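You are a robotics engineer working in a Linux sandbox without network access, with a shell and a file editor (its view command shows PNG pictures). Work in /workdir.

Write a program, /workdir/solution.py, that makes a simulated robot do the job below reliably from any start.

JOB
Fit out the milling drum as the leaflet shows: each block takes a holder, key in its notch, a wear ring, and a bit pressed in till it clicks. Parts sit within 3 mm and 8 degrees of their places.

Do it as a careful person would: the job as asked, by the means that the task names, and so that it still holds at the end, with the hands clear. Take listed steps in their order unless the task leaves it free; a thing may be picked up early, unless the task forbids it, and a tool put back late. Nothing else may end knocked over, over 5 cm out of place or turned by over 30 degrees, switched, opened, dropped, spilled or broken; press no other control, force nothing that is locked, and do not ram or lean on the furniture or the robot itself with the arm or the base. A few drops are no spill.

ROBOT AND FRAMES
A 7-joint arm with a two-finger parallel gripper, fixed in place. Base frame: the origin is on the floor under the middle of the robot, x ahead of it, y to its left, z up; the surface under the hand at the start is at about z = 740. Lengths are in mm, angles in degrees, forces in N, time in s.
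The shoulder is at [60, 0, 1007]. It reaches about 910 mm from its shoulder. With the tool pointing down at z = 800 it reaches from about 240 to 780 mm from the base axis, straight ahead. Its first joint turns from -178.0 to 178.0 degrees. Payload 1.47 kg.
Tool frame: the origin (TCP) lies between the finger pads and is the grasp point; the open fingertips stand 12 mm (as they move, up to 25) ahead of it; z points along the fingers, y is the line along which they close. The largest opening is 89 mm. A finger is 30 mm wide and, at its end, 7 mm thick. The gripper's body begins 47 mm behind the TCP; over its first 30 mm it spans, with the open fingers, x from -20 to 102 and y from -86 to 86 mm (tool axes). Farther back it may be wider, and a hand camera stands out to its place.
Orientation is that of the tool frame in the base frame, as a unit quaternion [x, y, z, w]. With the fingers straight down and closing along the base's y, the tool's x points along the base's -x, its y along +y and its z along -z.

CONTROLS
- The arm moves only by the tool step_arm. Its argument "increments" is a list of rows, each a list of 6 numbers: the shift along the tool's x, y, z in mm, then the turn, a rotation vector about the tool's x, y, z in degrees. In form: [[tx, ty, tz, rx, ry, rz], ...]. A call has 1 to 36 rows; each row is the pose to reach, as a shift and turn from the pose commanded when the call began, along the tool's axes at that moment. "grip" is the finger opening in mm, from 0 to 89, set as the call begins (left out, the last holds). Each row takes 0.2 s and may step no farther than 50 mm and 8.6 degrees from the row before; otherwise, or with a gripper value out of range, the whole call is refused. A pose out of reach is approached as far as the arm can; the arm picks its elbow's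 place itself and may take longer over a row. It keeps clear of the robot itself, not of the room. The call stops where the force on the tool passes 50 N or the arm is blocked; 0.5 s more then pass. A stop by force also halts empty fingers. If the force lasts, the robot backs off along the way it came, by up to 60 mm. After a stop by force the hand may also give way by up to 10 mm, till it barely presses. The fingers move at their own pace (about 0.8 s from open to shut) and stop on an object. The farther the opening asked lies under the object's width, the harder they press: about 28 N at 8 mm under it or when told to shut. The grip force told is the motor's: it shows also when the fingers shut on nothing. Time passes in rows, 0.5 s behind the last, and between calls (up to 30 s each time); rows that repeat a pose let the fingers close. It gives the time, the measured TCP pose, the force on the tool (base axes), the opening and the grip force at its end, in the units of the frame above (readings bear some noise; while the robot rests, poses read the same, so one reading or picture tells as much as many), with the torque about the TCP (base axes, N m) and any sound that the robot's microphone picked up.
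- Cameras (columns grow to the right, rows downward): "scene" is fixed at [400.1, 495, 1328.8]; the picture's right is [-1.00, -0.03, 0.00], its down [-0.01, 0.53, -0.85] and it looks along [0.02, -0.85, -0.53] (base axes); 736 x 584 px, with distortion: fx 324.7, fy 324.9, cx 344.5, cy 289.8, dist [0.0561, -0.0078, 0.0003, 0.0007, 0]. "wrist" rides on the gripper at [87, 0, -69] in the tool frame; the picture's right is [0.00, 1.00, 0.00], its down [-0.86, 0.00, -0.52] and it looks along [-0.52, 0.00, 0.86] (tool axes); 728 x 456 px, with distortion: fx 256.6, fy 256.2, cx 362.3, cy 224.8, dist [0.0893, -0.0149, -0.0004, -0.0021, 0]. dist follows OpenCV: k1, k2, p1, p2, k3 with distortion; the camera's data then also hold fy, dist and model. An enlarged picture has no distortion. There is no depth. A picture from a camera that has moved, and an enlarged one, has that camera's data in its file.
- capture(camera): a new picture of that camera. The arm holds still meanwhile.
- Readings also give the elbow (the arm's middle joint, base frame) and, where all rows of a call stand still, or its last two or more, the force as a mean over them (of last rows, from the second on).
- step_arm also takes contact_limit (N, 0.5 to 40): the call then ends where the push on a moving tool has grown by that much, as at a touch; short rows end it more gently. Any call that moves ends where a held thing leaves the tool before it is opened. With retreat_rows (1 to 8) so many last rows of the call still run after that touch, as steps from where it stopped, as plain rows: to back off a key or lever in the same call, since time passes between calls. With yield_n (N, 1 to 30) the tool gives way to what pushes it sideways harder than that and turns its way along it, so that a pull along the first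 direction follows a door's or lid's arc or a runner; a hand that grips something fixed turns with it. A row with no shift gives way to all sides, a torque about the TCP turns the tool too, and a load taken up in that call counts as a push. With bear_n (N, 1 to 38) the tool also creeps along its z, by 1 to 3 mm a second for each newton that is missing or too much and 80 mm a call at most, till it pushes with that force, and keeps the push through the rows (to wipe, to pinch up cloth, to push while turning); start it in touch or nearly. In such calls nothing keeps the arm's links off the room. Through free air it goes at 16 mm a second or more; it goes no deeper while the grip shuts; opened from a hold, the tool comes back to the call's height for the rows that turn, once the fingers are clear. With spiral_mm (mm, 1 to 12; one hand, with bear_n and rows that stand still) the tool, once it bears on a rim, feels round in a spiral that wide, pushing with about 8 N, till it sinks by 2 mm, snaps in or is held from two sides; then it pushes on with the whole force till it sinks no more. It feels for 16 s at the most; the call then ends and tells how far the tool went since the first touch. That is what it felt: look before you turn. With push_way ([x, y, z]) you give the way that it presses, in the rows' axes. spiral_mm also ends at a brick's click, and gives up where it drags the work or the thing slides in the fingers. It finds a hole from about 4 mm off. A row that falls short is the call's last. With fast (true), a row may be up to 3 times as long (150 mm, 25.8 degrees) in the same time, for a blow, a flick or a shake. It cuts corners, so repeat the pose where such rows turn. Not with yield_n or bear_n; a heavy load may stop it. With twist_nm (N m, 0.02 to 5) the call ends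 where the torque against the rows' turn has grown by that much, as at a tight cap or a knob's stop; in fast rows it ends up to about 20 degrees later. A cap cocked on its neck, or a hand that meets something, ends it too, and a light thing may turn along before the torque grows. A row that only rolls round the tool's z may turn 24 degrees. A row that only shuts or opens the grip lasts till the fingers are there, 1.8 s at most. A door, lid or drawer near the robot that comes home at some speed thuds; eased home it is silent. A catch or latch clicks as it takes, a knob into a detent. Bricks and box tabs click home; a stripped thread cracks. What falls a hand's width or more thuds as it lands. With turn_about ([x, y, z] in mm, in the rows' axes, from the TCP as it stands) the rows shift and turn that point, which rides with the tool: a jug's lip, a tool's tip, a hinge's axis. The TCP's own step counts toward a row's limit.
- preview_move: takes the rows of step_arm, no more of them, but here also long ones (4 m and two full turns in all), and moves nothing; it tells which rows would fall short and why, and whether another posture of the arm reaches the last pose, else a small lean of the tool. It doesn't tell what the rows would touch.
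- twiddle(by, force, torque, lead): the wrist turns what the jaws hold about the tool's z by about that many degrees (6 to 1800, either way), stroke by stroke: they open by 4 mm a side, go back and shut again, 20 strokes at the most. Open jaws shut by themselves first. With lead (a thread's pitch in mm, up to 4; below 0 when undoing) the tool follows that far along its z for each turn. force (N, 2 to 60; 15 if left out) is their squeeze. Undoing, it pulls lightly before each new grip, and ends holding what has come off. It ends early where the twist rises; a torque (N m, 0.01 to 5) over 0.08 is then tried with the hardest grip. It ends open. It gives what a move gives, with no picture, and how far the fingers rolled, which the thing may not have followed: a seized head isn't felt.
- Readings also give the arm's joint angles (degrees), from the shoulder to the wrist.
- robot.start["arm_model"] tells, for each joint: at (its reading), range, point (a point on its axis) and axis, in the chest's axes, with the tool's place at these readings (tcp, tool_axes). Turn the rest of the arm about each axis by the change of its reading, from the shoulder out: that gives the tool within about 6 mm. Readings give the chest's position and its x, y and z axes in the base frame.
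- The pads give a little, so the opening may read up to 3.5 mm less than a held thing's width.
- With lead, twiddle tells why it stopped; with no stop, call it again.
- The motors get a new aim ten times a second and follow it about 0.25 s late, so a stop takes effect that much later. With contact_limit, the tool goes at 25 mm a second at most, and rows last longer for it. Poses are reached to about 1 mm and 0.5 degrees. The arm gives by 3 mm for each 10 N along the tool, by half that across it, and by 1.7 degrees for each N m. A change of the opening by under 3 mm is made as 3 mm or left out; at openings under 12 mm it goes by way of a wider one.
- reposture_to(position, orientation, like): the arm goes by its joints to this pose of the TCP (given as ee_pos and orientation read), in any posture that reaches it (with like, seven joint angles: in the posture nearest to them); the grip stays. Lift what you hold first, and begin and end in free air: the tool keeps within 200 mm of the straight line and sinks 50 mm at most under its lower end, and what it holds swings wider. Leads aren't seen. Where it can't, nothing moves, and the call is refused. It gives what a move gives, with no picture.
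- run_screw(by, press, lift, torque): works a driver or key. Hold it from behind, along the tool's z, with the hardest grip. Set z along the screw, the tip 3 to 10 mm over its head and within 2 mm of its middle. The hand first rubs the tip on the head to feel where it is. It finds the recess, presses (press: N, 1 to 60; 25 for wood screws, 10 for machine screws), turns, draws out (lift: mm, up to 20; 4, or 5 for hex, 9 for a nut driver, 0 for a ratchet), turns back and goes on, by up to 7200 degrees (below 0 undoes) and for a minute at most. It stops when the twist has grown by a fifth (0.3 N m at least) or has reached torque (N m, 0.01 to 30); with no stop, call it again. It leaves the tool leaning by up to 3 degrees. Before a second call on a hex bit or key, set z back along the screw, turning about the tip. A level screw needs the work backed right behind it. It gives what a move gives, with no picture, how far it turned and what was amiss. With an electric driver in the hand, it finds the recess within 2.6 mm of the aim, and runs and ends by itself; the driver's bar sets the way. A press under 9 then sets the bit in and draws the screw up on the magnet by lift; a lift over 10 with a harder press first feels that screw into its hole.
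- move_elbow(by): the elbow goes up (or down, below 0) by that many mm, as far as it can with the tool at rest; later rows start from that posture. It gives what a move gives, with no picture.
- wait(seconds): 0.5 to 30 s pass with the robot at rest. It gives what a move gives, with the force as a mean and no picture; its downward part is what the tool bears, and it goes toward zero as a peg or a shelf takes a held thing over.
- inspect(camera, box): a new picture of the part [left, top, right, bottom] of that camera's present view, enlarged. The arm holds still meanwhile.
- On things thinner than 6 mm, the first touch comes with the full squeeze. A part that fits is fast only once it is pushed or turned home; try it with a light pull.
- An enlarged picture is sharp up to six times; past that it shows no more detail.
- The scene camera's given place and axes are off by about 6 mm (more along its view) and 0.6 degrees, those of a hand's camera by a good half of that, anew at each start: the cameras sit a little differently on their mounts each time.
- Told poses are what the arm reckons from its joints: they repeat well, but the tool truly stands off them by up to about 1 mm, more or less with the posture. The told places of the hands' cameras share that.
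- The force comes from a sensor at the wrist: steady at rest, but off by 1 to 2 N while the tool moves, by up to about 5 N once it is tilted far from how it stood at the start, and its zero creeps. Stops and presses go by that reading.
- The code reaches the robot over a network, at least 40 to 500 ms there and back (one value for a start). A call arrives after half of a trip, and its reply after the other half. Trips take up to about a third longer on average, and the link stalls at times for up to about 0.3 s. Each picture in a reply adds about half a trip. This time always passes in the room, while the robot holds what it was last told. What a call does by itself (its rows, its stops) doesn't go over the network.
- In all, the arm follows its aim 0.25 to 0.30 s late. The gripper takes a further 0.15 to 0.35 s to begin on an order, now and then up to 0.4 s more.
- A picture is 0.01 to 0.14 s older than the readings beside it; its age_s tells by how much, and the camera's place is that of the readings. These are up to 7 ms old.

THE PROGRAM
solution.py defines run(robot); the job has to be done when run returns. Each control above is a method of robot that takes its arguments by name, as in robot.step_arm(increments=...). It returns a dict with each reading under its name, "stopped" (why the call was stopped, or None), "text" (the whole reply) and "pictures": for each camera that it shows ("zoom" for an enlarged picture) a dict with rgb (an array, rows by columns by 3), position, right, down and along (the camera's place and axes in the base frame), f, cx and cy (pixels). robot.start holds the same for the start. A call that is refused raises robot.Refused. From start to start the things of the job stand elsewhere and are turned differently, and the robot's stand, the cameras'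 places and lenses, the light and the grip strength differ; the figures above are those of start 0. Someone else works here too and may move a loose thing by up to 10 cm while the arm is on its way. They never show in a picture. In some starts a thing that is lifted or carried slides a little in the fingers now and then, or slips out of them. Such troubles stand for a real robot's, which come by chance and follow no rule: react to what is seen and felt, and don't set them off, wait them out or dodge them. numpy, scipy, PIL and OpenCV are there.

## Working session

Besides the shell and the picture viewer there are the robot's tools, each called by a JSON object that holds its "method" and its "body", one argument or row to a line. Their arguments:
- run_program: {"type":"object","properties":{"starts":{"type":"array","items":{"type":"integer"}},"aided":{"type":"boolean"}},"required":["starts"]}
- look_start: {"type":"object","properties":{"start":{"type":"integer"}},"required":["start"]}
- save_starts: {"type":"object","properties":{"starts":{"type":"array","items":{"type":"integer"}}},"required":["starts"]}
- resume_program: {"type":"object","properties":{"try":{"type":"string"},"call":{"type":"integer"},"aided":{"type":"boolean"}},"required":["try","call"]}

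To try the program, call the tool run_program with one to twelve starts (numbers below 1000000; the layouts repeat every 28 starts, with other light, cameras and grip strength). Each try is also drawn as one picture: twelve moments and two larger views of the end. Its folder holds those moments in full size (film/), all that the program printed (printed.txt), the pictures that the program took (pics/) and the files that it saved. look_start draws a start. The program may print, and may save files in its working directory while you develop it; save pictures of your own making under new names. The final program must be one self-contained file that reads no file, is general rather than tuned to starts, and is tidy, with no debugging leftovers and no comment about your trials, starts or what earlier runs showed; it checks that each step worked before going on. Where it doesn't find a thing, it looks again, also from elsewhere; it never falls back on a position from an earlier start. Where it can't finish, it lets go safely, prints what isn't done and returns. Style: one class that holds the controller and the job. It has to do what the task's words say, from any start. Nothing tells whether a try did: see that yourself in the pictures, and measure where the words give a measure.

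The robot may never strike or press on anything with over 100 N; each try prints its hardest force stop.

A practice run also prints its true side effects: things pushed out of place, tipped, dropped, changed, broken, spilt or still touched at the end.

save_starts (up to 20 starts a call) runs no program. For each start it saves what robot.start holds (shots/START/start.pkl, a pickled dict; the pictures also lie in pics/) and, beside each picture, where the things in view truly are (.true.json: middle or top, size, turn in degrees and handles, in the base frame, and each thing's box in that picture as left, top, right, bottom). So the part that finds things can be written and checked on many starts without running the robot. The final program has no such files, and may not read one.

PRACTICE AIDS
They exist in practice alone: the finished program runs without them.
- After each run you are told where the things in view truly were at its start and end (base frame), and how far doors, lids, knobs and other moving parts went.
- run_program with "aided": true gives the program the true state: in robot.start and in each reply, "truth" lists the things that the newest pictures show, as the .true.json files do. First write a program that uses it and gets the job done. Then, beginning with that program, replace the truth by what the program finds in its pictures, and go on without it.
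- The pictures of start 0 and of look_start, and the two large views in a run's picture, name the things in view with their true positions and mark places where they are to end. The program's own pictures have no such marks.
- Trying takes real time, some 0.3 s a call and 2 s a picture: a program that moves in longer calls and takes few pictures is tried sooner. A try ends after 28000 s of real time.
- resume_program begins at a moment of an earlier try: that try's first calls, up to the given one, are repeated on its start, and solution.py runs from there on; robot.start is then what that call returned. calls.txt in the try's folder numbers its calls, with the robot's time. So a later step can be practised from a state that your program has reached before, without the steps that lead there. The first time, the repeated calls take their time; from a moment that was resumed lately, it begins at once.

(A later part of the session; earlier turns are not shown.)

```bash
cd /workdir/dev; cat p1_base.py p2_arm.py
```

```text
"""Fits out a milling drum: a holder, a wear ring and a cutter bit for each of its four blocks.

Lengths are in mm, angles in degrees, forces in N. Poses are 4 x 4 matrices in the base frame.
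"""
from itertools import product
from types import SimpleNamespace

import cv2
import numpy as np
from scipy import ndimage
from scipy.optimize import least_squares
from scipy.spatial import ConvexHull
from scipy.spatial.transform import Rotation

X, Y, Z = np.eye(3)


# ---------------------------------------------------------------- geometry

def unit(v):
    v = np.asarray(v, float)
    return v / (np.linalg.norm(v, axis=-1, keepdims=True) + 1e-12)


def pose(place=(0, 0, 0), turn=(0, 0, 0)):
    """The pose with this place and this rotation vector; either may be a stack."""
    place, turn = np.broadcast_arrays(np.asarray(place, float), np.asarray(turn, float))
    out = np.zeros(place.shape[:-1] + (4, 4))
    rotation = Rotation.from_rotvec(np.radians(turn).reshape(-1, 3))
    out[..., :3, :3] = rotation.as_matrix().reshape(place.shape + (3,))
    out[..., :3, 3] = place
    out[..., 3, 3] = 1
    return out


def spin(axis, angle):
    return pose(turn=np.multiply.outer(angle, axis))


def frame(place, z, x):
    """The pose at this place with this z axis, and its x axis as near as can be to x."""
    z = unit(z)
    y = unit(np.cross(z, x))
    out = pose(place)
    out[:3, :3] = np.c_[np.cross(y, z), y, z]
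    return out


def inverse(T):
    return np.linalg.inv(T)


def apply(T, points):
    return np.asarray(points, float) @ np.swapaxes(T[..., :3, :3], -1, -2) + (
        T[..., None, :3, 3] if T.ndim > 2 else T[:3, 3])


def turn_of(T):
    return Rotation.from_matrix(T[..., :3, :3]).as_rotvec(degrees=True)


def angle(a, b):
    return np.degrees(np.arccos(np.clip((unit(a) * unit(b)).sum(-1), -1, 1)))


def heading(v):
    return np.degrees(np.arctan2(v[..., 1], v[..., 0]))


def level(bearing):
    """The horizontal unit vector with this heading."""
    a = np.radians(bearing)
    return np.stack([np.cos(a), np.sin(a), 0 * a], -1)


def wrap(a):
    return (a + 180) % 360 - 180


def soft(value, edge, width):
    """A smooth step from 0 to 1 as the value passes the edge."""
    return np.clip(0.5 + (value - edge) / (2 * width), 0, 1)


def box(x, y, z):
    return np.array(list(product(x, y, z)), float)


def barrel(*profile):
    """The corners of a convex body of revolution with this (radius, height) profile."""
    return np.vstack([level(np.arange(0, 360, 22.5)) * r + Z * z for r, z in profile])


def solid(corners):
    """A convex body as its corners, its bounding planes and its bounding sphere."""
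    planes = np.unique(ConvexHull(corners).equations.round(4), axis=0)
    middle = (corners.min(0) + corners.max(0)) / 2
    return SimpleNamespace(corners=corners, planes=planes, middle=middle,
                           radius=np.linalg.norm(corners - middle, axis=1).max())


def placed(T, solids):
    back = inverse(T)
    return [SimpleNamespace(corners=apply(T, s.corners), planes=s.planes @ back,
                            middle=apply(T, s.middle), radius=s.radius) for s in solids]


def gap(points, solids, most=30.0):
    """The distance of each point from the nearest solid (below 0 inside), up to `most`."""
    flat = points.reshape(-1, 3)
    out = np.full(len(flat), float(most))
    low, high = flat.min(0) - most, flat.max(0) + most
    for s in solids:
        a, b = s.corners.min(0), s.corners.max(0)
        if (a > high).any() or (b < low).any():
            continue
        near = np.flatnonzero(((flat > a - most) & (flat < b + most)).all(1))
        depth = (s.planes[:, :3] @ flat[near].T + s.planes[:, 3:]).max(0)
        out[near] = np.minimum(out[near], depth)
    return out.reshape(points.shape[:-1])


def first_hit(origin, ways, solids, shrink=0.0):
    """How far rays from the origin along these unit vectors run till they meet a solid."""
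    out = np.full(len(ways), np.inf)
    for s in solids:
        to = s.middle - origin
        near = np.flatnonzero(to @ to - (ways @ to) ** 2 < s.radius ** 2)
        if len(near):
            rate = s.planes[:, :3] @ ways[near].T
            rate[np.abs(rate) < 1e-9] = 1e-9
            run = -(s.planes[:, :3] @ origin + s.planes[:, 3] + shrink)[:, None] / rate
            enter = np.where(rate < 0, run, 0).max(0)
            leave = np.where(rate > 0, run, np.inf).min(0)
            out[near] = np.minimum(out[near], np.where(enter < leave, enter, np.inf))
    return out


def skin(corners, pitch):
    """Points on the faces of a six-faced body whose corners are in the order of box()."""
    c = corners.reshape(2, 2, 2, 3)
    steps = [np.linspace(0, 1, int(np.linalg.norm(np.diff(c, axis=k), axis=-1).max() / pitch) + 2)
             for k in range(3)]
    t = np.array(list(product(*steps)))
    t = t[((t == 0) | (t == 1)).any(1)]
    w = np.stack([1 - t, t], -1)
    return np.einsum('ni,nj,nk,ijkd->nd', w[:, 0], w[:, 1], w[:, 2], c)


def line(a, b, count):
    """Edge points: rows of a place and a tangent."""
    a, b = np.asarray(a, float), np.asarray(b, float)
    t = np.linspace(0.1, 0.9, count)[:, None]
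    return np.hstack([a + t * (b - a), np.tile(unit(b - a), (count, 1))])


def circle(radius, centre, count, start=0, end=360):
    a = start + (np.arange(count) + 0.5) / count * (end - start)
    return np.hstack([level(a) * radius + centre, level(a + 90)])


def moved(T, edges):
    return np.hstack([apply(T, edges[:, :3]), edges[:, 3:] @ T[:3, :3].T])


# ---------------------------------------------------------------- the things of the job

BENCH_HEIGHT = 740.0

# The drum's frame lies on the bench under its middle, with x away from the side that the blocks
# lean to. A block's frame lies in the mouth of its bore, with z out of it and x to the notch.
BLOCKS = [pose(place) @ spin(Z, 180) @ spin(Y, lean) for place, lean in (
    ((63.9, -120, 107.3), 16), ((29.9, -40, 120.3), 22),
    ((-5.3, 40, 129.8), 28), ((-41.3, 120, 135.5), 34))]
BLOCK_FACE = np.vstack(
    [line((-29, -28, 0), (-29, 28, 0), 10), circle(14.1, 0, 24, 30, 330)]
    + [line((a, s * b, 0), (c, s * d, 0), count) for s in (1, -1) for a, b, c, d, count in (
        (-29, 28, 19, 28, 8), (19, 28, 29, 20, 3), (29, 20, 29, 5.6, 3), (14, 5.6, 29, 5.6, 4))])
DRUM = [solid(corners) for corners in (
    [box((-98.5, 98.5), (-207, 207), (0, 10))]
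    + [barrel((11, 10), (9, 19)) + (x, y, 0) for x in (-74, 74) for y in (-190, 190)]
    + [apply(pose((-78, 0, -216.5)) @ spin(Y, a), box((-26, 26), (-170, 170), (286, 300)))
       for a in (1, 11, 21, 31)]
    + [np.array([(x, y + t, z) for t in (-5, 5) for x, z in ((-85, 10), (85, 10), (85, 25),
                                                             (0, 60), (-85, 70))], float)
       for y in (-140, 140)]
    + [apply(T, box((-29, 29), (-28, 28), (-90, 0))) for T in BLOCKS])]

# The bench top reaches this far in the drum's frame; its back strip holds stores.
BENCH_X, BENCH_Y = (-220, 365), (-640, 640)
STORES = [solid(box((365, 800), (-900, 900), (0, 240))), solid(box((500, 800), (-900, 900), (0, 900)))]

# A part's frame lies in its underside with z along its axis; a holder's key is on its x side.
KEY = np.array([(x, y, z) for y in (-5, 5)
                for x, z in ((12, 23), (27, 23), (27, 60.4), (21.4, 67), (12, 67))], float)
KEY_EDGES = np.vstack(
    [line((a, y, b), (c, y, d), count) for y in (-5, 5) for a, b, c, d, count in (
        (27, 25, 27, 60.4, 8), (27, 60.4, 21.5, 67, 3), (21.5, 36, 21.5, 67, 6), (15, 24, 27, 24, 3))]
    + [line((x, -5, z), (x, 5, z), 3) for x, z in ((27, 60.4), (21.9, 67), (27, 23))])
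PROFILES = {
    'holder': [((11.7, 0), (13.7, 2), (13.7, 35)), ((22, 35), (22, 75.5), (20.5, 77)),
               ((13.4, 77), (13.4, 82), (12.4, 83))],
    'ring': [((22, 0), (22, 10))],
    'bit': [((8, 0), (9.7, 2), (9.7, 44)), ((19, 44), (19, 55.5)), ((15, 55.5), (15, 62)),
            ((17.2, 62), (9, 83)), ((8.5, 83), (5, 92), (0.3, 97))]}
RIMS = {
    'holder': ((11.7, 0), (13.7, 2), (22, 35), (22, 75.5), (20.5, 77), (13.4, 82), (10.4, 83)),
    'ring': ((21.8, 10), (14.2, 10)),
    'bit': ((8, 0), (19, 44), (19, 55.5), (17.2, 62), (9, 83))}
MIDDLE = {'holder': 50.0, 'ring': 5.0, 'bit': 55.0}
PARTS = tuple(PROFILES)

# The wooden stands: half width, height and the radius of their four holes.
STANDS = {'holder stand': (70, 36, 15), 'bit stand': (65, 40, 11.2)}
LEAFLET_TOP = np.array([112.0, 0, 265])

SHAPES = {kind: [solid(barrel(*piece)) for piece in pieces] for kind, pieces in PROFILES.items()}
SURFACE = {kind: np.vstack([s.corners for s in solids]) for kind, solids in SHAPES.items()}
SHAPES['key'] = [solid(KEY)]
SHAPES['leaflet'] = [solid(np.array([p + Y * y for y in (-210, 210)
                                     for p in (0 * X, LEAFLET_TOP, 193 * X)]))]
SHAPES.update({kind: [solid(box((-half, half), (-half, half), (0, height)))]
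               for kind, (half, height, _) in STANDS.items()})
EDGES = {kind: np.vstack([circle(r, Z * z, int(r) + 8) for r, z in rims])
         for kind, rims in RIMS.items()}
EDGES['leaflet'] = np.vstack([line(-210 * Y, 210 * Y, 40)] + [
    line(Y * y, Y * y + 0.5 * LEAFLET_TOP, 14) for y in (-210, 210)])
EDGES.update({kind: np.vstack([moved(spin(Z, a), np.vstack([
    line((half, -half, height), (half, half, height), 8), circle(hole, (37, 37, height), 14)]))
    for a in (0, 90, 180, 270)]) for kind, (half, height, hole) in STANDS.items()})

WRIST_CAMERA = frame((87, 0, -69.6), (-0.517, 0, 0.856), Y)
IN_VIEW = 9     # so many of the hand's pieces can show in the wrist camera


def fingertip(opening):
    """How far the fingertips stand ahead of the TCP at this opening."""
    return np.sqrt(51.7 ** 2 - (opening / 2 - 10) ** 2) - 26.5


def hand_pieces(opening):
    """The hand in the tool frame, as six-faced bodies, each with the pitch to sample it at."""
    y, z = opening / 2, fingertip(opening)
    corner = z - 60 - 20 * (opening / 89) ** 0.7
    link = np.array([(x, *p) for x in (-7, 7) for p in (
        (y + 12, z - 55), (y + 18, z - 42), (y + 38, corner - 14), (y + 51, corner + 3))])
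    finger = [(box((-15.5, 15.5), (y, y + 7.5), (z - 40, z)), 4),
              (box((-8.5, 8.5), (y + 7.5, y + 14), (z - 40, z - 8)), 6),
              (box((-14, 14), (y + 2, y + 19), (z - 56, z - 38)), 8), (link, 8)]
    body = box((-25, 25), (-52, 52), (-155, -47))
    body[::2, 0] *= 1.5
    stalk = box((35, 88), (-6, 6), (-128, -112))
    stalk[4:, 2] += 32
    return finger + [(c * (1, -1, 1), pitch) for c, pitch in finger] + [
        (body, 14), (stalk, 14), (box((76, 108), (-15, 15), (-99, -65)), 12),
        (box((-55, -30), (-18, 18), (-121, -80)), 12),
        (box((-42, 42), (-55, 55), (-280, -155)), 25)]


class Trouble(Exception):
    """A step didn't work out."""


class DrumFitter:
    """The controller and the job."""

    def __init__(self, robot):
        self.robot = robot
        self.read(robot.start)
        self.chest = pose(robot.start['chest position'])
        self.chest[:3, :3] = np.transpose(robot.start['chest axes'])
        self.arm = {key: np.array(value, float) for key, value in robot.start['arm_model'].items()}
        self.shoulder = apply(self.chest, self.arm['point'][1])
        self.lens = robot.start['pictures']['wrist']
        self.mount = np.eye(4)          # the wrist camera's true pose in its told pose
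        self.wood = None                # the bench's colour in the wrist camera
        self.bench = BENCH_HEIGHT
        self.drum = None
        self.things = []
        self.held = None

    # ------------------------------------------------------------ the arm

    def read(self, reply):
        self.reply = reply
        self.tool = pose(reply['ee_pos'],
                         Rotation.from_quat(reply['orientation']).as_rotvec(degrees=True))
        self.joints = np.array(reply['joint angles'], float)
        self.opening = reply['gripper_width']
        return reply

    def forward(self, joints):
        """For a stack of joint angles: the tool's poses, and the joints' points and axes."""
        arm = self.arm
        T = np.tile(self.chest, (len(joints), 1, 1))
        points, axes = [], []
        for point, axis, turned in zip(arm['point'], unit(arm['axis']), (joints - arm['at']).T):
            points.append(T[:, :3, :3] @ point + T[:, :3, 3])
            axes.append(T[:, :3, :3] @ axis)
            step = spin(axis, turned)
            step[:, :3, 3] = point - step[:, :3, :3] @ point
            T = T @ step
        tool = frame(arm['tcp'], arm['tool_axes'][2], arm['tool_axes'][0])
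        return T @ tool, np.stack(points, 1), np.stack(axes, 1)

    def postures(self, poses, start=None):
        """Joint angles for a stack of poses (elbow up, or near `start`), and the strain of each.

        The strain is 0 for an easy posture, grows near the arm's limits and is infinite for a
        pose out of reach.
        """
        wrist = poses[:, :3, 3] - 247 * poses[:, :3, 2] - self.shoulder
        q = np.tile([0.0, 0, 0, 100, 0, 70, 0], (len(poses), 1))
        q[:, 0] = heading(wrist)
        twist = inverse(self.forward(q)[0]) @ poses
        q[:, 6] = np.degrees(np.arctan2(twist[:, 1, 0] - twist[:, 0, 1],
                                        twist[:, 0, 0] + twist[:, 1, 1]))
        if start is not None:
            q[:] = start
        ease = np.array([1, 1, 0.15, 1, 1, 1, 1])
        for _ in range(22):
            T, points, axes = self.forward(q)
            miss = np.hstack([poses[:, :3, 3] - T[:, :3, 3],
                              4 * turn_of(poses @ inverse(T))])
            J = np.concatenate([np.radians(np.cross(axes, T[:, None, :3, 3] - points)), 4 * axes],
                               2) * ease[:, None]
            Jt = J.transpose(0, 2, 1)
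            step = (J @ np.linalg.solve(Jt @ J + 0.03 * np.eye(6), miss[..., None]))[..., 0] * ease
            q += step * np.minimum(1, 25 / (np.abs(step).max(1, keepdims=True) + 1e-9))
            q[:, 3] = np.clip(q[:, 3], 26, 175)
        q = wrap(q)
        strain = (np.maximum(0, 55 - q[:, 3]) / 25 + np.maximum(0, q[:, 3] - 135) / 20
                  + np.maximum(0, 25 - q[:, 5]) / 25 + np.maximum(0, q[:, 5] - 130) / 30
                  + np.maximum(0, np.abs(q[:, 4]) - 70) / 50
                  + np.maximum(0, np.abs(q[:, 6]) - 120) / 60)
        low, high = self.arm['range'].T
        fine = ((np.linalg.norm(miss, axis=1) < 1) & (q > low + 6).all(1) & (q < high - 6).all(1)
                & (q[:, 3] < 160))
        return q, np.where(fine, strain, np.inf)

    def follow(self, poses, pace=45.0, **options):
        """Moves the tool through these poses; returns why it was stopped, or None."""
        path, last = [], self.tool
        for T in poses:
            shift, turn = T[:3, 3] - last[:3, 3], turn_of(inverse(last) @ T)
            count = int(max(np.linalg.norm(shift) / pace, np.linalg.norm(turn) / 7.5)) + 1
            path += [pose(shift * t) @ last @ pose(turn=turn * t)
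                     for t in np.arange(1, count + 1) / count]
            last = T
        start = self.tool
        for k in range(0, len(path), 36):
            steps = inverse(start) @ np.array(path[k:k + 36])
            rows = np.hstack([steps[:, :3, 3], turn_of(steps)])
            if self.read(self.robot.step_arm(increments=rows.tolist(), **options))['stopped']:
                return self.reply['stopped']
            start = path[k:k + 36][-1]
        return None

    def offset(self, T):
        """How far the tool is from this pose, with a degree counted as 2 mm."""
        miss = inverse(self.tool) @ T
        return max(np.linalg.norm(miss[:3, 3]), 2 * np.linalg.norm(turn_of(miss)))

        self.read(self.robot.step_arm(increments=[[0.0] * 6], grip=float(np.clip(opening, 0, 89))))
```

```bash
cd /workdir/dev; cat p3_cam.py p4_move.py
```

```text
    # ------------------------------------------------------------ pictures

    def view(self, picture, on_hand=True):
        """A picture with its camera, and with the hand as it stood when it was taken."""
        told = frame(picture['position'], picture['along'], picture['right'])
        lab = cv2.cvtColor(picture['rgb'].astype(np.float32) / 255, cv2.COLOR_RGB2Lab)
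        return SimpleNamespace(
            rgb=picture['rgb'], lab=cv2.GaussianBlur(lab, (0, 0), 0.8) * np.float32([1, 1.3, 1.3]),
            told=told, camera=told @ self.mount if on_hand else told, lens=picture,
            tool=self.tool, maps=None,
            hand=placed(self.tool, [solid(c) for c, _ in hand_pieces(self.opening)[:IN_VIEW]]))

    @staticmethod
    def pixels(camera, lens, points):
        """Where points show in a picture; far outside it if they are out of the lens's field."""
        p = (points - camera[:3, 3]) @ camera[:3, :3]
        depth = np.maximum(p[..., 2], 1e-3)
        x, y = p[..., 0] / depth, p[..., 1] / depth
        r2 = x * x + y * y
        if 'dist' in lens:
            k1, k2, p1, p2, k3 = lens['dist']
            gain = 1 + r2 * (k1 + r2 * (k2 + r2 * k3))
            x, y = (x * gain + 2 * p1 * x * y + p2 * (r2 + 2 * x * x),
                    y * gain + 2 * p2 * x * y + p1 * (r2 + 2 * y * y))
        out = np.stack([lens['cx'] + lens['f'] * x, lens['cy'] + lens.get('fy', lens['f']) * y], -1)
        out[r2 > 4] = -1000
        return out.astype(np.float32)

    def sample(self, view, image, points, outside=np.nan):
        """The image's values where the points show."""
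        at = self.pixels(view.camera, view.lens, points).reshape(-1, 2)
        count = len(at)
        at = np.pad(at, ((0, -count % 512), (0, 0))).reshape(-1, 512, 2)
        values = cv2.remap(image, at, None, cv2.INTER_LINEAR, borderValue=(outside,) * 4)
        return values.reshape(-1, *image.shape[2:])[:count].reshape(
            points.shape[:-1] + image.shape[2:])

    @staticmethod
    def in_sight(view, points, solids, shrink=0.5):
        """Which of the points no solid hides."""
        eye = view.camera[:3, 3]
        return first_hit(eye, unit(points - eye), solids, shrink) > np.linalg.norm(
            points - eye, axis=1)

    def photograph(self, points):
        """An enlarged wrist picture that holds these points."""
        at = self.pixels(self.tool @ WRIST_CAMERA @ self.mount, self.lens, points)
        size = np.array(self.lens['rgb'].shape[1::-1])
        low, high = np.clip(at.min(0), 0, size), np.clip(at.max(0), 0, size)
        half = size / 2 * np.clip(((high - low) / size).max(), 1 / 6, 1)
        middle = np.clip((low + high) / 2, half, size - half)
        area = np.r_[middle - half, middle + half].round().astype(int).tolist()
        return self.view(self.robot.inspect(camera='wrist', box=area)['pictures']['zoom'])

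    # ------------------------------------------------------------ fitting models to edges

    def seek(self, view, edges, reach):
        """Looks across each model edge for the picture's edge, up to `reach` mm to either side.

        Returns the directions looked along, how far off the edges lie, and how clear they are.
        """
        points, tangents = edges[:, :3], edges[:, 3:]
        rays = points - view.camera[:3, 3]
        across = unit(np.cross(rays, tangents))
        pixel = np.median(rays @ view.camera[:3, 2]) / view.lens['f']
        reach = max(reach, 2 * pixel)
        count = int(np.clip(reach / (0.6 * pixel), 4, 24))
        step = reach / count
        offsets = np.arange(-count - 2, count + 3) * step
        probes = (points[:, None, None] + offsets[:, None, None] * across[:, None, None]
                  + np.array([-1, 0, 1])[:, None] * max(0.7, 1.5 * pixel) * tangents[:, None, None])
        colour = self.sample(view, view.lab, probes).mean(2)
        change = np.linalg.norm(colour[:, 2:] - colour[:, :-2], axis=2) / min(1, step / pixel)
        inside = np.isfinite(change[:, count + 1])
        change = np.nan_to_num(change)
        before, here, after = change[:, :-2], change[:, 1:-1], change[:, 2:]
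        offsets = offsets[2:-2]
        merit = (np.sqrt(here) * ((here > before) & (here >= after))
                 * np.exp(-1.2 * (offsets / reach) ** 2))
        best = np.arange(len(edges)), merit.argmax(1)
        bend = np.minimum(before[best] - 2 * here[best] + after[best], -1e-6)
        shift = offsets[best[1]] + step * np.clip((before[best] - after[best]) / (2 * bend), -1, 1)
        clear = soft(here[best], 3.5, 2.5) * (merit[best] > 0)
        return SimpleNamespace(points=points[inside], across=across[inside], shift=shift[inside],
                               clear=clear[inside], pixel=pixel, reach=reach)

    @staticmethod
    def robust_step(J, shift, clear, scale, stiffness, pull):
        """The parameter change that best explains the shifts, with little heed to stray ones."""
        change = np.zeros(J.shape[1])
        for widen in (3, 2, 1.4, 1, 1):
            weight = clear / (1 + ((shift - J @ change) / (scale * widen)) ** 2) ** 2
            change = np.linalg.solve((J.T * weight) @ J + np.diag(stiffness + 1e-2),
                                     (J.T * weight) @ shift + stiffness * pull)
        return change

    def fit(self, T, model, views, reaches, stiffness=0.0, anchor=None, calibrate=False):
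        """Refines a pose till the edges that model(T, view) gives lie on the pictures' edges.

        `stiffness` ties the pose to the anchor pose (at first, to itself), in its own axes.
        With `calibrate`, the wrist camera's mount is refined too.
        """
        anchor = T if anchor is None else anchor
        stiffness = np.broadcast_to(stiffness, 6)
        if calibrate:
            stiffness = np.r_[stiffness, 0.05, 0.05, 0.05, 4, 4, 4]
        for reach in reaches:
            rows, found = [], []
            for view in views:
                edges = model(T, view)
                if len(edges):
                    e = self.seek(view, edges, reach)
                    rows.append(np.hstack([
                        sign * np.hstack([e.across @ F[:3, :3], np.radians(
                            np.cross(e.points - F[:3, 3], e.across)) @ F[:3, :3]])
                        for sign, F in [(1, T), (-1, view.camera)][:1 + calibrate]]))
                    found.append(np.c_[e.shift, e.clear, np.full(len(e.shift), e.reach / 3)])
            if not rows:
                break
            pull = np.concatenate([np.r_[D[:3, 3], turn_of(D)] for D in [
                inverse(T) @ anchor, inverse(self.mount)][:1 + calibrate]])
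            change = self.robust_step(np.vstack(rows), *np.vstack(found).T, stiffness, pull)
            T = T @ pose(change[:3], change[3:6])
            if calibrate:
                self.mount = self.mount @ pose(change[6:9], change[9:])
                for view in views:
                    view.camera = view.told @ self.mount
        return T

    def agreement(self, T, model, views, slack=0.7):
        """The share of a model's visible edges that the pictures bear out."""
        marks = [np.zeros(8)]
        for view in views:
            edges = model(T, view)
            if len(edges):
                e = self.seek(view, edges, 2 * slack)
                marks.append(e.clear * np.exp(-0.5 * (e.shift / max(slack, 0.7 * e.pixel)) ** 2))
        return np.concatenate(marks).mean()

    def best_fit(self, starts, model, views, reaches, stiffness=0.0):
        """The best of the fits from several starting poses, with its agreement."""
        rough = [self.fit(T, model, views, reaches[:2], stiffness) for T in starts]
        rough.sort(key=lambda T: -self.agreement(T, model, views, reaches[1] / 4))
        fits = [self.fit(T, model, views, reaches[1:], stiffness) for T in rough[:4]]
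        marks = [self.agreement(T, model, views) for T in fits]
        return fits[np.argmax(marks)], max(marks)

    # ------------------------------------------------------------ finding the drum

    def drum_edges(self, T, view):
        edges = moved(T, np.vstack([moved(block, BLOCK_FACE) for block in BLOCKS]))
        return edges[self.in_sight(view, edges[:, :3], view.hand + placed(T, DRUM), 1.0)]

    def spot_drum(self, views):
        """The drum's rough pose from its row of yellow blocks, and how well that matches."""
        pitch = 5.0
        axis = np.arange(-1000, 1000, pitch)
        plane = np.stack([*np.meshgrid(axis, axis), np.full((len(axis),) * 2, self.bench + 100)], -1)
        layers = []
        for view in views:
            r, g, b = np.moveaxis(np.log(view.rgb.astype(np.float32) + 8), -1, 0)
            yellow = soft(g - b, 0.8, 0.15) * soft(r - g, 0.55, -0.1) * soft(g, 4.0, 0.2)
            layers.append(self.sample(view, yellow, plane))
        seen = np.isfinite(layers)
        yellow = (np.nansum(layers, 0) / np.maximum(seen.sum(0), 1)).astype(np.float32)
        yellow[np.abs(np.linalg.norm(plane[..., :2], axis=-1) - 600) > 400] = 0
        local = plane[160:241, 160:241] * (1, 1, 0)
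        best = 0, None
        for yaw in range(0, 360, 4):
            back = apply(spin(Z, -yaw), local)
            template = sum((np.abs(back - apply(T, (0, 0, -25)) * (1, 1, 0)) < (40, 30, 1)).all(-1)
                           for T in BLOCKS).astype(np.float32)
            template = template / template.sum() - 1.5 / template.size
            match = cv2.filter2D(yellow, -1, template)
            match[angle(plane * (1, 1, 0), level(yaw)) > 60] = 0
            at = np.unravel_index(match.argmax(), match.shape)
            if match[at] > best[0]:
                best = match[at], pose(plane[at] - 100 * Z, Z * yaw)
        return best

    # ------------------------------------------------------------ getting about

    def obstacles(self, *ignored):
        """All that the hand has to keep clear of, but for the bench and the ignored things."""
        solids = [] if self.drum is None else placed(self.drum, DRUM + STORES)
        for thing in self.things:
            if thing is not self.held and not any(thing is other for other in ignored):
                solids += placed(thing.pose, SHAPES[thing.kind] + SHAPES['key'] * thing.keyed)
        return solids

    def hand_points(self, opening, coarse=1.0):
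        return np.vstack([skin(c, pitch * coarse) for c, pitch in hand_pieces(opening)])

    def room(self, poses, points, solids, most=30.0):
        """For each tool pose, how far these points of the tool stay from solids and bench."""
        world = apply(poses, points)
        return np.minimum(gap(world, solids, most), world[..., 2] - self.bench).min(-1)

    def raised(self, T, height, start=None):
        """The pose lifted to this height and drawn in as far as the arm needs, with its joints."""
        out = unit((T[:3, 3] - self.shoulder) * (1, 1, 0))
        lift = Z * max(0, height - T[2, 3])
        poses = pose(lift - np.outer([0, 30, 60, 100, 150, -40, -80], out)) @ T
        joints, strain = self.postures(poses, start)
        best = np.argmin(strain + 0.3 * np.arange(len(poses)))
        return (poses[best], joints[best]) if np.isfinite(strain[best]) else None

    def route(self, goal, floor):
        """The lowest clear way to the goal: the pose to rise to, and the joints to cross over to."""
        points = self.hand_points(self.opening, 2)
        if self.held is not None:
            points = np.vstack([points, apply(self.held.in_hand, SURFACE[self.held.kind])])
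        solids = self.obstacles()
        ends = self.room(np.array([self.tool, goal]), points, solids)
        lowest = max(floor, min(self.tool[2, 3], goal[2, 3]))
        best = -np.inf, None
        for height in np.arange(lowest, max(lowest, self.bench + 420) + 1, 30):
            up, down = self.raised(self.tool, height, self.joints), self.raised(goal, height)
            if up is None or down is None:
                continue
            count = int(np.abs(down[1] - up[1]).max() / 3) + 2
            legs = [pose(np.outer(np.linspace(0, 1, 9), top[:3, 3] - T[:3, 3])) @ T
                    for T, top in ((self.tool, up[0]), (goal, down[0]))]
            path = np.concatenate(legs + [self.forward(np.linspace(up[1], down[1], count))[0]])
            near = np.linalg.norm(path[:, None, :3, 3] - [self.tool[:3, 3], goal[:3, 3]], axis=2)
            wanted = np.minimum(25, (np.minimum(ends, 25) - 3 + 0.12 * near).min(1))
            spare = (self.room(path, points, solids) - wanted).min()
            if spare > best[0]:
                best = spare, (up[0], down[1])
            if spare >= 0:
                break
        if best[0] < -8:
            raise Trouble('found no clear way for the hand')
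        return best[1]

    def swing(self, joints):
        """Turns the joints evenly to these angles, in hops so short that each goes straight."""
        count = int((np.abs(joints - self.joints) / [50, 35, 50, 50, 70, 60, 120]).max()) + 1
        hops = np.linspace(self.joints, joints, count + 1)[1:]
        for hop, T in zip(hops, self.forward(hops)[0]):
            try:
                stopped = self.read(self.robot.reposture_to(
                    position=T[:3, 3].tolist(), like=hop.tolist(),
                    orientation=Rotation.from_matrix(T[:3, :3]).as_quat().tolist()))['stopped']
            except self.robot.Refused:
                stopped = self.follow(self.forward(np.linspace(self.joints, hop, 8)[1:])[0])
            if stopped:
                return stopped
        return None

    def travel(self, goal, floor=0.0):
        """Takes the hand to a pose in free air."""
        top, joints = self.route(goal, floor)
        stopped = self.offset(top) > 3 and self.follow([top])
        stopped = stopped or self.swing(joints)
        for _ in range(2):
            if not stopped and self.offset(goal) > 3:
                stopped = self.follow([goal])
        if self.offset(goal) > 5:
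            raise Trouble(f"the arm didn't get where it was sent ({stopped or 'out of reach'})")

    # ------------------------------------------------------------ the first look round

    def aimed(self, target, distance, way, side):
        """The tool pose from which the wrist camera looks straight at the target."""
        T = frame((0, 0, 0), way, side)
        return pose(target - apply(T @ WRIST_CAMERA, Z * distance)) @ T

    def overhead(self, spot, half=250.0, height=490.0):
        """A picture of this patch of the bench from above it, or as near to that as the arm gets."""
        out = (spot - self.shoulder) * (1, 1, 0)
        distance, out = np.linalg.norm(out), unit(out)
        reach = np.clip(distance, 370, 700)
        eye = self.shoulder * (1, 1, 0) + out * reach + Z * (self.bench + height)
        lean = np.degrees(np.arctan2(distance - reach, height)) + 16
        self.travel(self.aimed(eye, 0, np.tan(np.radians(lean)) * out - Z, out),
                    eye[2] - 160)
        left = np.cross(Z, out)
        return self.photograph(spot * (1, 1, 0) + Z * self.bench
                               + half * np.array([out, -out, left, -left]))

    def find_drum(self):
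        """Finds the drum, and calibrates the wrist camera on the faces of its blocks."""
        match, guess = self.spot_drum([self.view(self.robot.start['pictures']['scene'], False)])
        spots = [guess[:3, 3]] if match > 0.05 else []
        spots += [self.shoulder + 520 * level(heading(self.tool[:3, 3] - self.shoulder) + a)
                  for a in (0, -40, 40, -80, 80)]
        for spot in spots:
            views = [self.overhead(spot)]
            match, guess = self.spot_drum(views)
            if match < 0.2:
                continue
            starts = [guess @ pose((x, y, 0), Z * yaw)
                      for x, y, yaw in product((-10, 0, 10), (-10, 0, 10), (-4, 0, 4))]
            T, mark = self.best_fit(starts, self.drum_edges, views, (10, 7, 5, 4, 3),
                                    [0, 0, 0.05, 1e4, 1e4, 0])
            if mark > 0.55:
                self.drum = T
                break
        else:
            raise Trouble("didn't find the drum")
        faces = apply(self.drum, np.vstack([moved(T, BLOCK_FACE)[:, :3] for T in BLOCKS]))
        middle, axes = faces.mean(0), self.drum[:3, :3]
        for way, side in (((0.6, 0, -1), X), ((0.2, 0.15, -1), Y), ((0, 0, -1), X),
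                          ((0.2, -0.15, -1), -Y)):
            poses = np.array([self.aimed(middle, distance, axes @ way, axes @ side)
                              for distance in range(300, 460, 20)])
            usable = np.isfinite(self.postures(poses)[1]) & (poses[:, 2, 3] > self.bench + 315)
            if usable.any():
                self.travel(poses[usable.argmax()], self.bench + 315)
                views.append(self.photograph(middle + 1.1 * (faces - middle)))
        self.calibrate(views, faces)
        self.bench = self.drum[2, 3]
        return views

    def calibrate(self, views, faces):
        """Solves for the camera's mount and the drum's pose from several pictures of it."""
        local = apply(inverse(self.drum), faces[::10])
        seen = []
        for view in views:
            starts = [pose(view.camera[:3, :2] @ shift) @ self.drum
                      for shift in product((-12, -6, 0, 6, 12), repeat=2)]
            T, mark = self.best_fit(starts, self.drum_edges, [view], (6, 4, 3, 2, 1.5),
                                    [0, 0, 0.05, 300, 300, 30])
            if mark > 0.55:
                seen.append((view, apply(inverse(view.camera) @ T, local)))
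        if len(seen) < 3:
            raise Trouble("couldn't make out the drum's blocks")

        def unpack(x):
            return pose(x[:3], x[3:6]), self.drum @ pose(x[6:9], Z * x[9])

        def misses(x):
            mount, drum = unpack(x)
            return np.concatenate([x[:6] * [0.2, 0.2, 0.2, 2, 2, 2]] + [
                (apply(view.told @ mount, points) - apply(drum, local)).ravel()
                for view, points in seen])

        self.mount, self.drum = unpack(least_squares(misses, np.zeros(10)).x)
        for view in views:
            view.camera = view.told @ self.mount
        self.drum = self.fit(self.drum, self.drum_edges, [view for view, _ in seen],
                             (3, 2, 1.5, 1, 1), [0, 0, 0, 1e4, 1e4, 0], calibrate=True)
```

```bash
cd /workdir/dev; cat p5_find.py dbg.py off.py t4.py; cat ../solution.py
```

```text
    # ------------------------------------------------------------ finding the loose things

    @staticmethod
    def outline(kind, eye):
        """A thing's edges in its own frame, as far as it doesn't hide them from this place."""
        edges = [EDGES[kind]]
        for piece in PROFILES.get(kind, ()):
            for (r0, z0), (r1, z1) in zip(piece, piece[1:]):
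                side = (r0 + (r1 - r0) * (eye[2] - z0) / (z1 - z0)) / (np.hypot(*eye[:2]) + 1e-6)
                if z1 - z0 > 4 and abs(side) < 0.97 and kind != 'ring':
                    edges += [line(r0 * out + Z * z0, r1 * out + Z * z1, int((z1 - z0) / 4) + 1)
                              for out in level(heading(eye) + np.degrees(np.arccos(side)) * np.array([1, -1]))]
        edges = np.vstack(edges)
        rays = edges[:, :3] - eye
        return edges[first_hit(eye, unit(rays), SHAPES[kind], 0.25) > np.linalg.norm(rays, axis=1)]

    def model(self, kind, near, *ignored):
        """The function that gives the visible edges of such a thing, if it lies about there."""
        others = [s for s in self.obstacles(*ignored)
                  if np.linalg.norm(s.middle - near) < s.radius + 200]

        def edges(T, view):
            found = moved(T, self.outline(kind, apply(inverse(T), view.camera[:3, 3])))
            return found[self.in_sight(view, found[:, :3], view.hand + others, 1.0)]
        return edges

    def add(self, kind, T):
        thing = SimpleNamespace(kind=kind, pose=T, keyed=False, in_hand=None, block=None, tries=0)
        self.things.append(thing)
        return thing

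    def loose(self, kind):
        return [t for t in self.things if t.kind == kind and t.block is None]

    def missing(self, kind):
        return len(BLOCKS) - sum(t.kind == kind for t in self.things)

    def grid(self, pitch, heights):
        """Points over the bench, as an array by height, x and y of the drum's frame."""
        z, x, y = np.meshgrid(heights, np.arange(BENCH_X[0] - 50, BENCH_X[1], pitch),
                              np.arange(*BENCH_Y, pitch), indexing='ij')
        return apply(self.drum, np.stack([x, y, z], -1)).astype(np.float32)

    def rays(self, view, step=4):
        """The directions of every so many pixels of an enlarged picture."""
        rows, columns = np.indices(view.rgb.shape[:2])[:, step // 2::step, step // 2::step] - 0.5
        lens = view.lens
        return unit(np.stack([columns - lens['cx'], rows - lens['cy'], 0 * rows + lens['f']], -1)
                    @ view.camera[:3, :3].T)

    def depth(self, view, solids):
        """For each pixel, the distance of the nearest of these solids, with their rims widened."""
        ways = self.rays(view)
        far = first_hit(view.camera[:3, 3], ways.reshape(-1, 3), solids).reshape(ways.shape[:2])
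        far = ndimage.minimum_filter(np.minimum(far, 5000), 2).astype(np.float32)
        return cv2.resize(far, view.rgb.shape[1::-1], interpolation=cv2.INTER_NEAREST)

    def on_bench(self, view):
        """Which pixels look at the bench top."""
        ways, eye = self.rays(view), view.camera[:3, 3]
        spots = eye + ways * ((self.bench - eye[2]) / np.minimum(ways[..., 2:], -1e-3))
        x, y, _ = np.moveaxis(apply(inverse(self.drum), spots), -1, 0)
        inside = (x > BENCH_X[0] + 4) & (x < BENCH_X[1]) & (y > BENCH_Y[0]) & (y < BENCH_Y[1])
        return cv2.resize(inside.astype(np.uint8), view.rgb.shape[1::-1],
                          interpolation=cv2.INTER_NEAREST) > 0

    def tones(self, view):
        """How much brighter and how much bluer than the bench's wood each pixel is (logarithms)."""
        tone = np.log(cv2.GaussianBlur(view.rgb.astype(np.float32), (0, 0), 1.0) + 6)
        bare = self.on_bench(view) & (self.depth(view, view.hand + self.obstacles()) > 4000)
        warm = bare & (tone[..., 0] - tone[..., 2] > 0.4)
        if warm.mean() > 0.1 or self.wood is None:
            self.wood = np.median(tone[warm if warm.any() else bare], axis=0)
        tone -= self.wood
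        return tone[..., 1], tone[..., 2] - tone[..., 0]

    def edge_layer(self, views, height, pitch=2.0):
        """The pictures' edges laid onto a level plane and averaged, as doubled-angle vectors."""
        plane = self.grid(pitch, [height])[0]
        total, count = np.zeros(plane.shape[:2], np.complex64), np.zeros(plane.shape[:2])
        for view in views:
            lab = self.sample(view, cv2.GaussianBlur(view.lab, (0, 0), 0.7), plane)
            slope = np.gradient(lab, axis=0) + 1j * np.gradient(lab, axis=1)
            doubled = (slope ** 2).sum(-1)
            doubled /= np.abs(doubled) + 4
            hidden = self.sample(view, self.depth(view, view.hand + self.obstacles()), plane)
            seen = np.isfinite(doubled) & (
                hidden > np.linalg.norm(plane - view.camera[:3, 3], axis=-1) - 5)
            total[seen] += doubled[seen]
            count += seen
        return plane, total / (count + 0.3)

    @staticmethod
    def match_edges(layer, edges, pitch=2.0):
        """How well these level edges match the layer, for each place of their origin."""
        half = int(np.abs(edges[:, :2]).max() / pitch) + 3
        kernel = np.zeros((2 * half + 1,) * 2, np.complex64)
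        np.add.at(kernel, tuple((edges[:, :2] / pitch).round().astype(int).T + half),
                  -(edges[:, 3] + 1j * edges[:, 4]) ** 2 / len(edges))
        return sum(cv2.filter2D(part(layer).astype(np.float32), -1, part(kernel).copy(),
                                borderType=cv2.BORDER_CONSTANT) for part in (np.real, np.imag))

    def nearest_views(self, views, spot, count=4):
        """The pictures that show this spot best."""
        def cost(view):
            at = self.pixels(view.camera, view.lens, spot[None])[0]
            outside = (at < 10).any() or (at > np.array(view.rgb.shape[1::-1]) - 10).any()
            hidden = not self.in_sight(view, spot[None] + 8 * Z, view.hand + placed(self.drum, DRUM))
            return np.linalg.norm(view.camera[:3, 3] - spot) + 1e4 * (outside or hidden)
        return [view for view in sorted(views, key=cost)[:count] if cost(view) < 1e4]

    def find_leaflet(self, views):
        plane = self.grid(5, [2])[0]
        layers = []
        for view in views:
            bright, blue = self.tones(view)
            layers.append(self.sample(view, soft(bright, 0.05, 0.1) * soft(blue, 0.3, 0.1), plane))
        white = (np.nansum(layers, 0) / np.maximum(np.isfinite(layers).sum(0), 1)).astype(np.float32)
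        local = np.stack([*np.mgrid[-260:261:5, -260:261:5], np.zeros((105, 105))], -1)
        best = 0.15, None
        for yaw in range(-40, 41, 2):
            x, y, _ = np.moveaxis(apply(spin(Z, -yaw), local), -1, 0)
            band = (np.abs(x) < 25) & (np.abs(y) < 250)
            template = band * np.where((x > 0) & (np.abs(y) < 210), 1, -1) / (band.sum() * 0.42)
            match = cv2.filter2D(white, -1, template.astype(np.float32), borderType=cv2.BORDER_CONSTANT)
            at = np.unravel_index(match.argmax(), match.shape)
            if match[at] > best[0]:
                best = match[at], frame(plane[at] - 2 * Z, Z, self.drum[:3, :3] @ level(yaw))
        if best[1] is not None:
            self.add('leaflet', self.fit(best[1], self.model('leaflet', best[1][:3, 3]), views,
                                         (10, 7, 4, 3), [0, 0, 1e3, 1e5, 1e5, 0]))

    def find_stand(self, kind, views):
        height = STANDS[kind][1]
        plane, layer = self.edge_layer(views, height)
        matches = np.array([self.match_edges(layer, moved(spin(Z, yaw), EDGES[kind]))
                            for yaw in range(0, 90, 2)])
        turn, *at = np.unravel_index(matches.argmax(), matches.shape)
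        T = frame(plane[tuple(at)] - Z * height, Z, self.drum[:3, :3] @ level(2 * turn))
        model, views = self.model(kind, T[:3, 3]), self.nearest_views(views, plane[tuple(at)])
        T = self.fit(T, model, views, (4, 3, 2), [0, 0, 1, 1e4, 1e4, 0])
        if self.agreement(T, model, views) > 0.4:
            self.add(kind, T)

    def find_rings(self, views, heights):
        rims = np.vstack([circle(r, 0, 3 * int(r)) for r, _ in RIMS['ring']])
        for height in heights:
            if not self.missing('ring'):
                break
            plane, layer = self.edge_layer(views, height)
            match = self.match_edges(layer, rims)
            peaks = np.argwhere((match == ndimage.maximum_filter(match, 11)) & (match > 0.14))
            for at in sorted(map(tuple, peaks), key=lambda at: -match[at])[:8]:
                if self.missing('ring'):
                    self.try_part('ring', [pose(plane[at] - 10 * Z)], views)

    def evidence(self, views, points):
        """For each point, how the pictures speak for a holder, a bit's head or steel there (to 1)."""
        pro, con = np.zeros((2, *points.shape[:-1], 3), np.float32)
        known = self.obstacles()
        for view in views:
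            bright, blue = self.tones(view)
            far = self.depth(view, view.hand + known)
            grey, paint = soft(blue, 0.3, 0.1), soft(blue, 1.05, 0.15)
            dark = soft(bright, -0.85, -0.15)
            like = np.dstack([np.maximum(dark, grey * soft(bright, 0.1, -0.1)) * (1 - paint), paint,
                              np.maximum(dark, grey) * (1 - paint)])
            plain = (far > 4000) & self.on_bench(view)
            telling = np.dstack([np.maximum(plain, 0.3 * dark),
                                 np.maximum(far > 4000, soft(bright, -0.1, 0.15)), plain])
            like, telling, far = (self.sample(view, image.astype(np.float32), points, 0.0)
                                  for image in (like, like * telling, far))
            seen = (far > np.linalg.norm(points - view.camera[:3, 3], axis=-1))[..., None]
            pro += seen * telling
            con += seen * (1 - like)
        return (pro - 1.5 * con) / (pro + con + 0.5)

    def find_bodies(self, views):
        """Finds holders and bits where the pictures agree on dark or on blue matter."""
        pitch = 5.0
        points = self.grid(pitch, np.arange(2, 175, pitch))
        score = self.evidence(views, points)
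        to_cell = pose(-points[0, 0, 0] @ self.drum[:3, :3]) @ frame(0 * Z, Z, X)
        to_cell[:3, :3] = self.drum[:3, :3].T
        for kind, channel in (('bit', 1), ('holder', 0)):
            blob = ndimage.uniform_filter(score[..., channel], 6 if kind == 'holder' else 5)
            for _ in range(10):
                at = np.unravel_index(blob.argmax(), blob.shape)
                if not self.missing(kind) or blob[at] < 0.05:
                    break
                thing = self.try_part(kind, self.guesses(kind, points[at], score, to_cell, pitch), views)
                blob[np.linalg.norm(points - points[at], axis=-1) < 24] = -1
                if thing:
                    taken = gap(points, placed(thing.pose, SHAPES[kind]))
                    blob[taken < 14] = -1
                    score[taken < 1] = -1

    def guesses(self, kind, spot, score, to_cell, pitch):
        """The poses about this spot in which such a part best fills the space that speaks for it."""
        if kind == 'holder':
            probes = [(barrel((18, 39), (18, 56), (18, 73))[::3], 0, 1.0),
                      (barrel((10, 4), (10, 18))[::4], 0, 0.6)]
            centre = 56
        else:
            probes = [(barrel((15, 47), (14, 62), (7, 78))[::3], 1, 1.0),
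                      (barrel((6, 4), (6, 18), (6, 32))[::4], 2, 0.6)]
            centre = 59
        ways = np.vstack([np.sin(np.radians(tilt)) * level(np.linspace(0, 360, count, False))
                          + np.cos(np.radians(tilt)) * Z for tilt, count in (
            (0, 1), (20, 8), (45, 14), (70, 20), (90, 24), (110, 20), (135, 14), (160, 8), (180, 1))])
        shifts = box(*[np.arange(-10, 11, 5)] * 2, np.arange(-20, 21, 5))
        found = []
        for way in ways:
            T = frame(spot - centre * way, way, (0.3, 0.7, 0.1))
            marks = -0.05 * np.maximum(0, self.bench - 3 - apply(T, SURFACE[kind])[:, 2].min()
                                       - shifts[:, 2])
            for probe, channel, weight in probes:
                cells = (apply(to_cell, apply(T, probe) + shifts[:, None]) / pitch).reshape(-1, 3)
                marks += weight * ndimage.map_coordinates(
                    score[..., channel], cells.T[[2, 0, 1]], order=1, mode='nearest'
                ).reshape(len(shifts), -1).mean(1)
            found.append((marks.max(), pose(shifts[marks.argmax()]) @ T))
        starts = []
        for _, T in sorted(found, key=lambda entry: -entry[0]):
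            if len(starts) < 7 and all(angle(T[:3, 2], S[:3, 2]) > 22 for S in starts):
                starts.append(T)
        upright = [T for _, T in (found[0], found[-1])]
        return starts + upright

    def try_part(self, kind, starts, views):
        """Fits such a part from these poses, and keeps it if the pictures bear it out."""
        spot = apply(starts[0], Z * MIDDLE[kind])
        views = self.nearest_views(views, spot)
        if len(views) < 2:
            return None
        model = self.model(kind, spot)
        if kind == 'ring':
            T, mark = self.best_fit(starts, model, views, (3, 2.5, 2), [0, 0, 0.2, 1, 1, 1])
        else:
            T, mark = self.best_fit(starts, model, views, (8, 6, 5, 4, 3, 2, 2), [0, 0, 0, 0, 0, 1])
        inside = apply(T, SURFACE[kind] * (0.6, 0.6, 1))
        clash = np.minimum(gap(inside, self.obstacles()), inside[:, 2] - self.bench).min()
        self.note(kind, T, mark, clash)
        return self.add(kind, T) if mark > 0.42 and clash > -5 else None

    def note(self, *a):
        pass

    def find_things(self, views, heights=(10,)):
        self.things = [t for t in self.things if t.block is not None or t is self.held]
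        self.find_leaflet(views)
        for kind in STANDS:
            self.find_stand(kind, views)
        self.find_bodies(views)
        self.find_rings(views, heights)
import sys, pickle, time, os
sys.path.insert(0,'/workdir/dev')
from core import *
np.set_printoptions(suppress=True,precision=2,linewidth=170)
class Rec(DrumFitter):
    nview=0
    def view(s,picture,on_hand=True):
        v=super().view(picture,on_hand)
        s.nview+=1; v.n=s.nview
        ok,buf=cv2.imencode('.png',picture['rgb'])
        pickle.dump(dict(pic={k:x for k,x in picture.items() if k!='rgb'},png=buf,tool=s.tool,opening=s.opening,mount=s.mount,drum=s.drum,on_hand=on_hand),open(f'v{s.nview:03d}.pkl','wb'))
        return v
import pickle, json, sys, time, glob
sys.path.insert(0,'/workdir/dev')
from core import *
from mont import mont
np.set_printoptions(suppress=True,precision=2,linewidth=170)
class Fake:
    class Refused(Exception): pass
    def __init__(s,n): s.start=pickle.load(open(f'/workdir/shots/{n%28}/start.pkl','rb'))
def truth(n):
    T={}
    for c in ['scene','wrist']:
        for t in json.load(open(f'/workdir/shots/{n%28}/pics/000_{c}.true.json'))['things']:
            T[(t['name'],tuple(t['centre']))]=t
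    return list(T.values())
def dots(J,v,P,im=None,col=(255,0,255),r=10):
    im=v.rgb.copy() if im is None else im
    for u in J.pixels(v.camera,v.lens,P[:,:3]):
        if abs(u).max()<2000: cv2.circle(im,(int(u[0]*16),int(u[1]*16)),r,col,-1,cv2.LINE_AA,4)
    return im
def loadview(J,path):
    d=pickle.load(open(path,'rb')); pic=dict(d['pic'],rgb=cv2.imdecode(d['png'],1))
    J.tool=d['tool']; J.opening=d['opening']; v=J.view(pic,d['on_hand']); v.d=d; return v
def survey(n):
    D=[d for d in sorted(glob.glob(f'/workdir/runs/01[0-3]_start{n}')) if len(glob.glob(d+'/v*.pkl'))>8][-1]
    F=sorted(glob.glob(D+'/v*.pkl')); J=DrumFitter(Fake(n)); d=pickle.load(open(F[-1],'rb')); J.mount=d['mount']; J.drum=d['drum']; J.bench=J.drum[2,3]
    vs=[loadview(J,f) for f in F[1:]]
    J.raw=[v for v in vs if 'dist' in v.lens]; vs=[v for v in vs if 'dist' not in v.lens]
    J.calib=vs[:-5]; J.row=vs[-5:]; return J
def mosaic(J,views,s=1.0,z=10,xr=(480,-260),yr=(640,-640)):
    B,A=np.meshgrid(np.arange(*yr,-s),np.arange(*xr,-s)); P=apply(J.drum,np.stack([A,B,0*A+z],-1).reshape(-1,3)).reshape(*A.shape,3)
    out=np.zeros(A.shape+(3,)); best=np.full(A.shape,1e9)
    for v in views:
        c=J.sample(v,v.rgb.astype('f4'),P); d=np.linalg.norm(P-v.camera[:3,3],axis=-1)+(500 if 'dist' in v.lens else 0)
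        m=np.isfinite(c[...,0])&(d<best); out[m]=c[m]; best[m]=d[m]
    return out.astype('u1')
from off import *
NAME={'holder':'bit holder','ring':'wear ring','bit':'cutter bit'}
def report(J,tr):
    for k in PARTS:
        for t in tr:
            if t['name']==NAME[k]:
                c=[(np.linalg.norm(apply(p.pose,Z*t['size'][2]/2)-t['centre']),p) for p in J.things if p.kind==k]
                e,p=min(c,key=lambda x:x[0]) if c else (999,None)
                if e>10: print('   MISSED',k,t['centre'],t['tilt'],apply(inverse(J.drum),t['centre']).round())
                elif e>(4.5 if k=='holder' else 2.2) or abs(angle(p.pose[:3,2],Z)-t['tilt'])>4: print('   off',k,t['centre'],round(e,1),'tilt',t['tilt'],angle(p.pose[:3,2],Z).round())
if __name__=='__main__':
  ims=[]
  for n in map(int,sys.argv[1:]):
    J=survey(n); log=[]; J.note=lambda k,T,m,c: log.append(f"{k[0]}{m:.2f}"+('' if c>-5 else '!')); t=time.time()
    J.find_things(J.row+J.calib[1:])
    print(n,[t.kind for t in J.things if t.kind not in PARTS],' '.join(log),round(time.time()-t,1)); report(J,truth(n))
    for t in J.things:
        if t.kind=='leaflet': print('   leaflet',apply(t.pose,(96.5,0,0)),heading(t.pose[:3,0]).round(1),[(x['centre'],x['yaw']) for x in truth(n) if x['name']=='leaflet'],J.agreement(t.pose,J.model('leaflet',t.pose[:3,3],t),J.row).round(2))
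import sys; sys.path.insert(0,'/workdir/dev')
from dbg import *
class T(Rec):
    def travel(s,g,f=0):
        super().travel(g,f); d=s.joints-s.postures(g[None])[0][0]
        if abs(d).max()>5: print('  q',s.joints,d.round(),'off',round(s.offset(g),1))
def run(robot):
    t=time.time(); J=T(robot)
    vs=J.find_drum()
    for y in (-520,-260,0,260,520):
        J.overhead(apply(J.drum,(20,y,0)))
        if y in(-260,260): J.view(robot.capture(camera='wrist')['pictures']['wrist'])
    print('drum',J.drum[:3,3],heading(J.drum[:3,0]).round(2),'mount',J.mount[:3,3],turn_of(J.mount),np.array([J.agreement(J.drum,J.drum_edges,[v]) for v in vs]),'real',round(time.time()-t))
```

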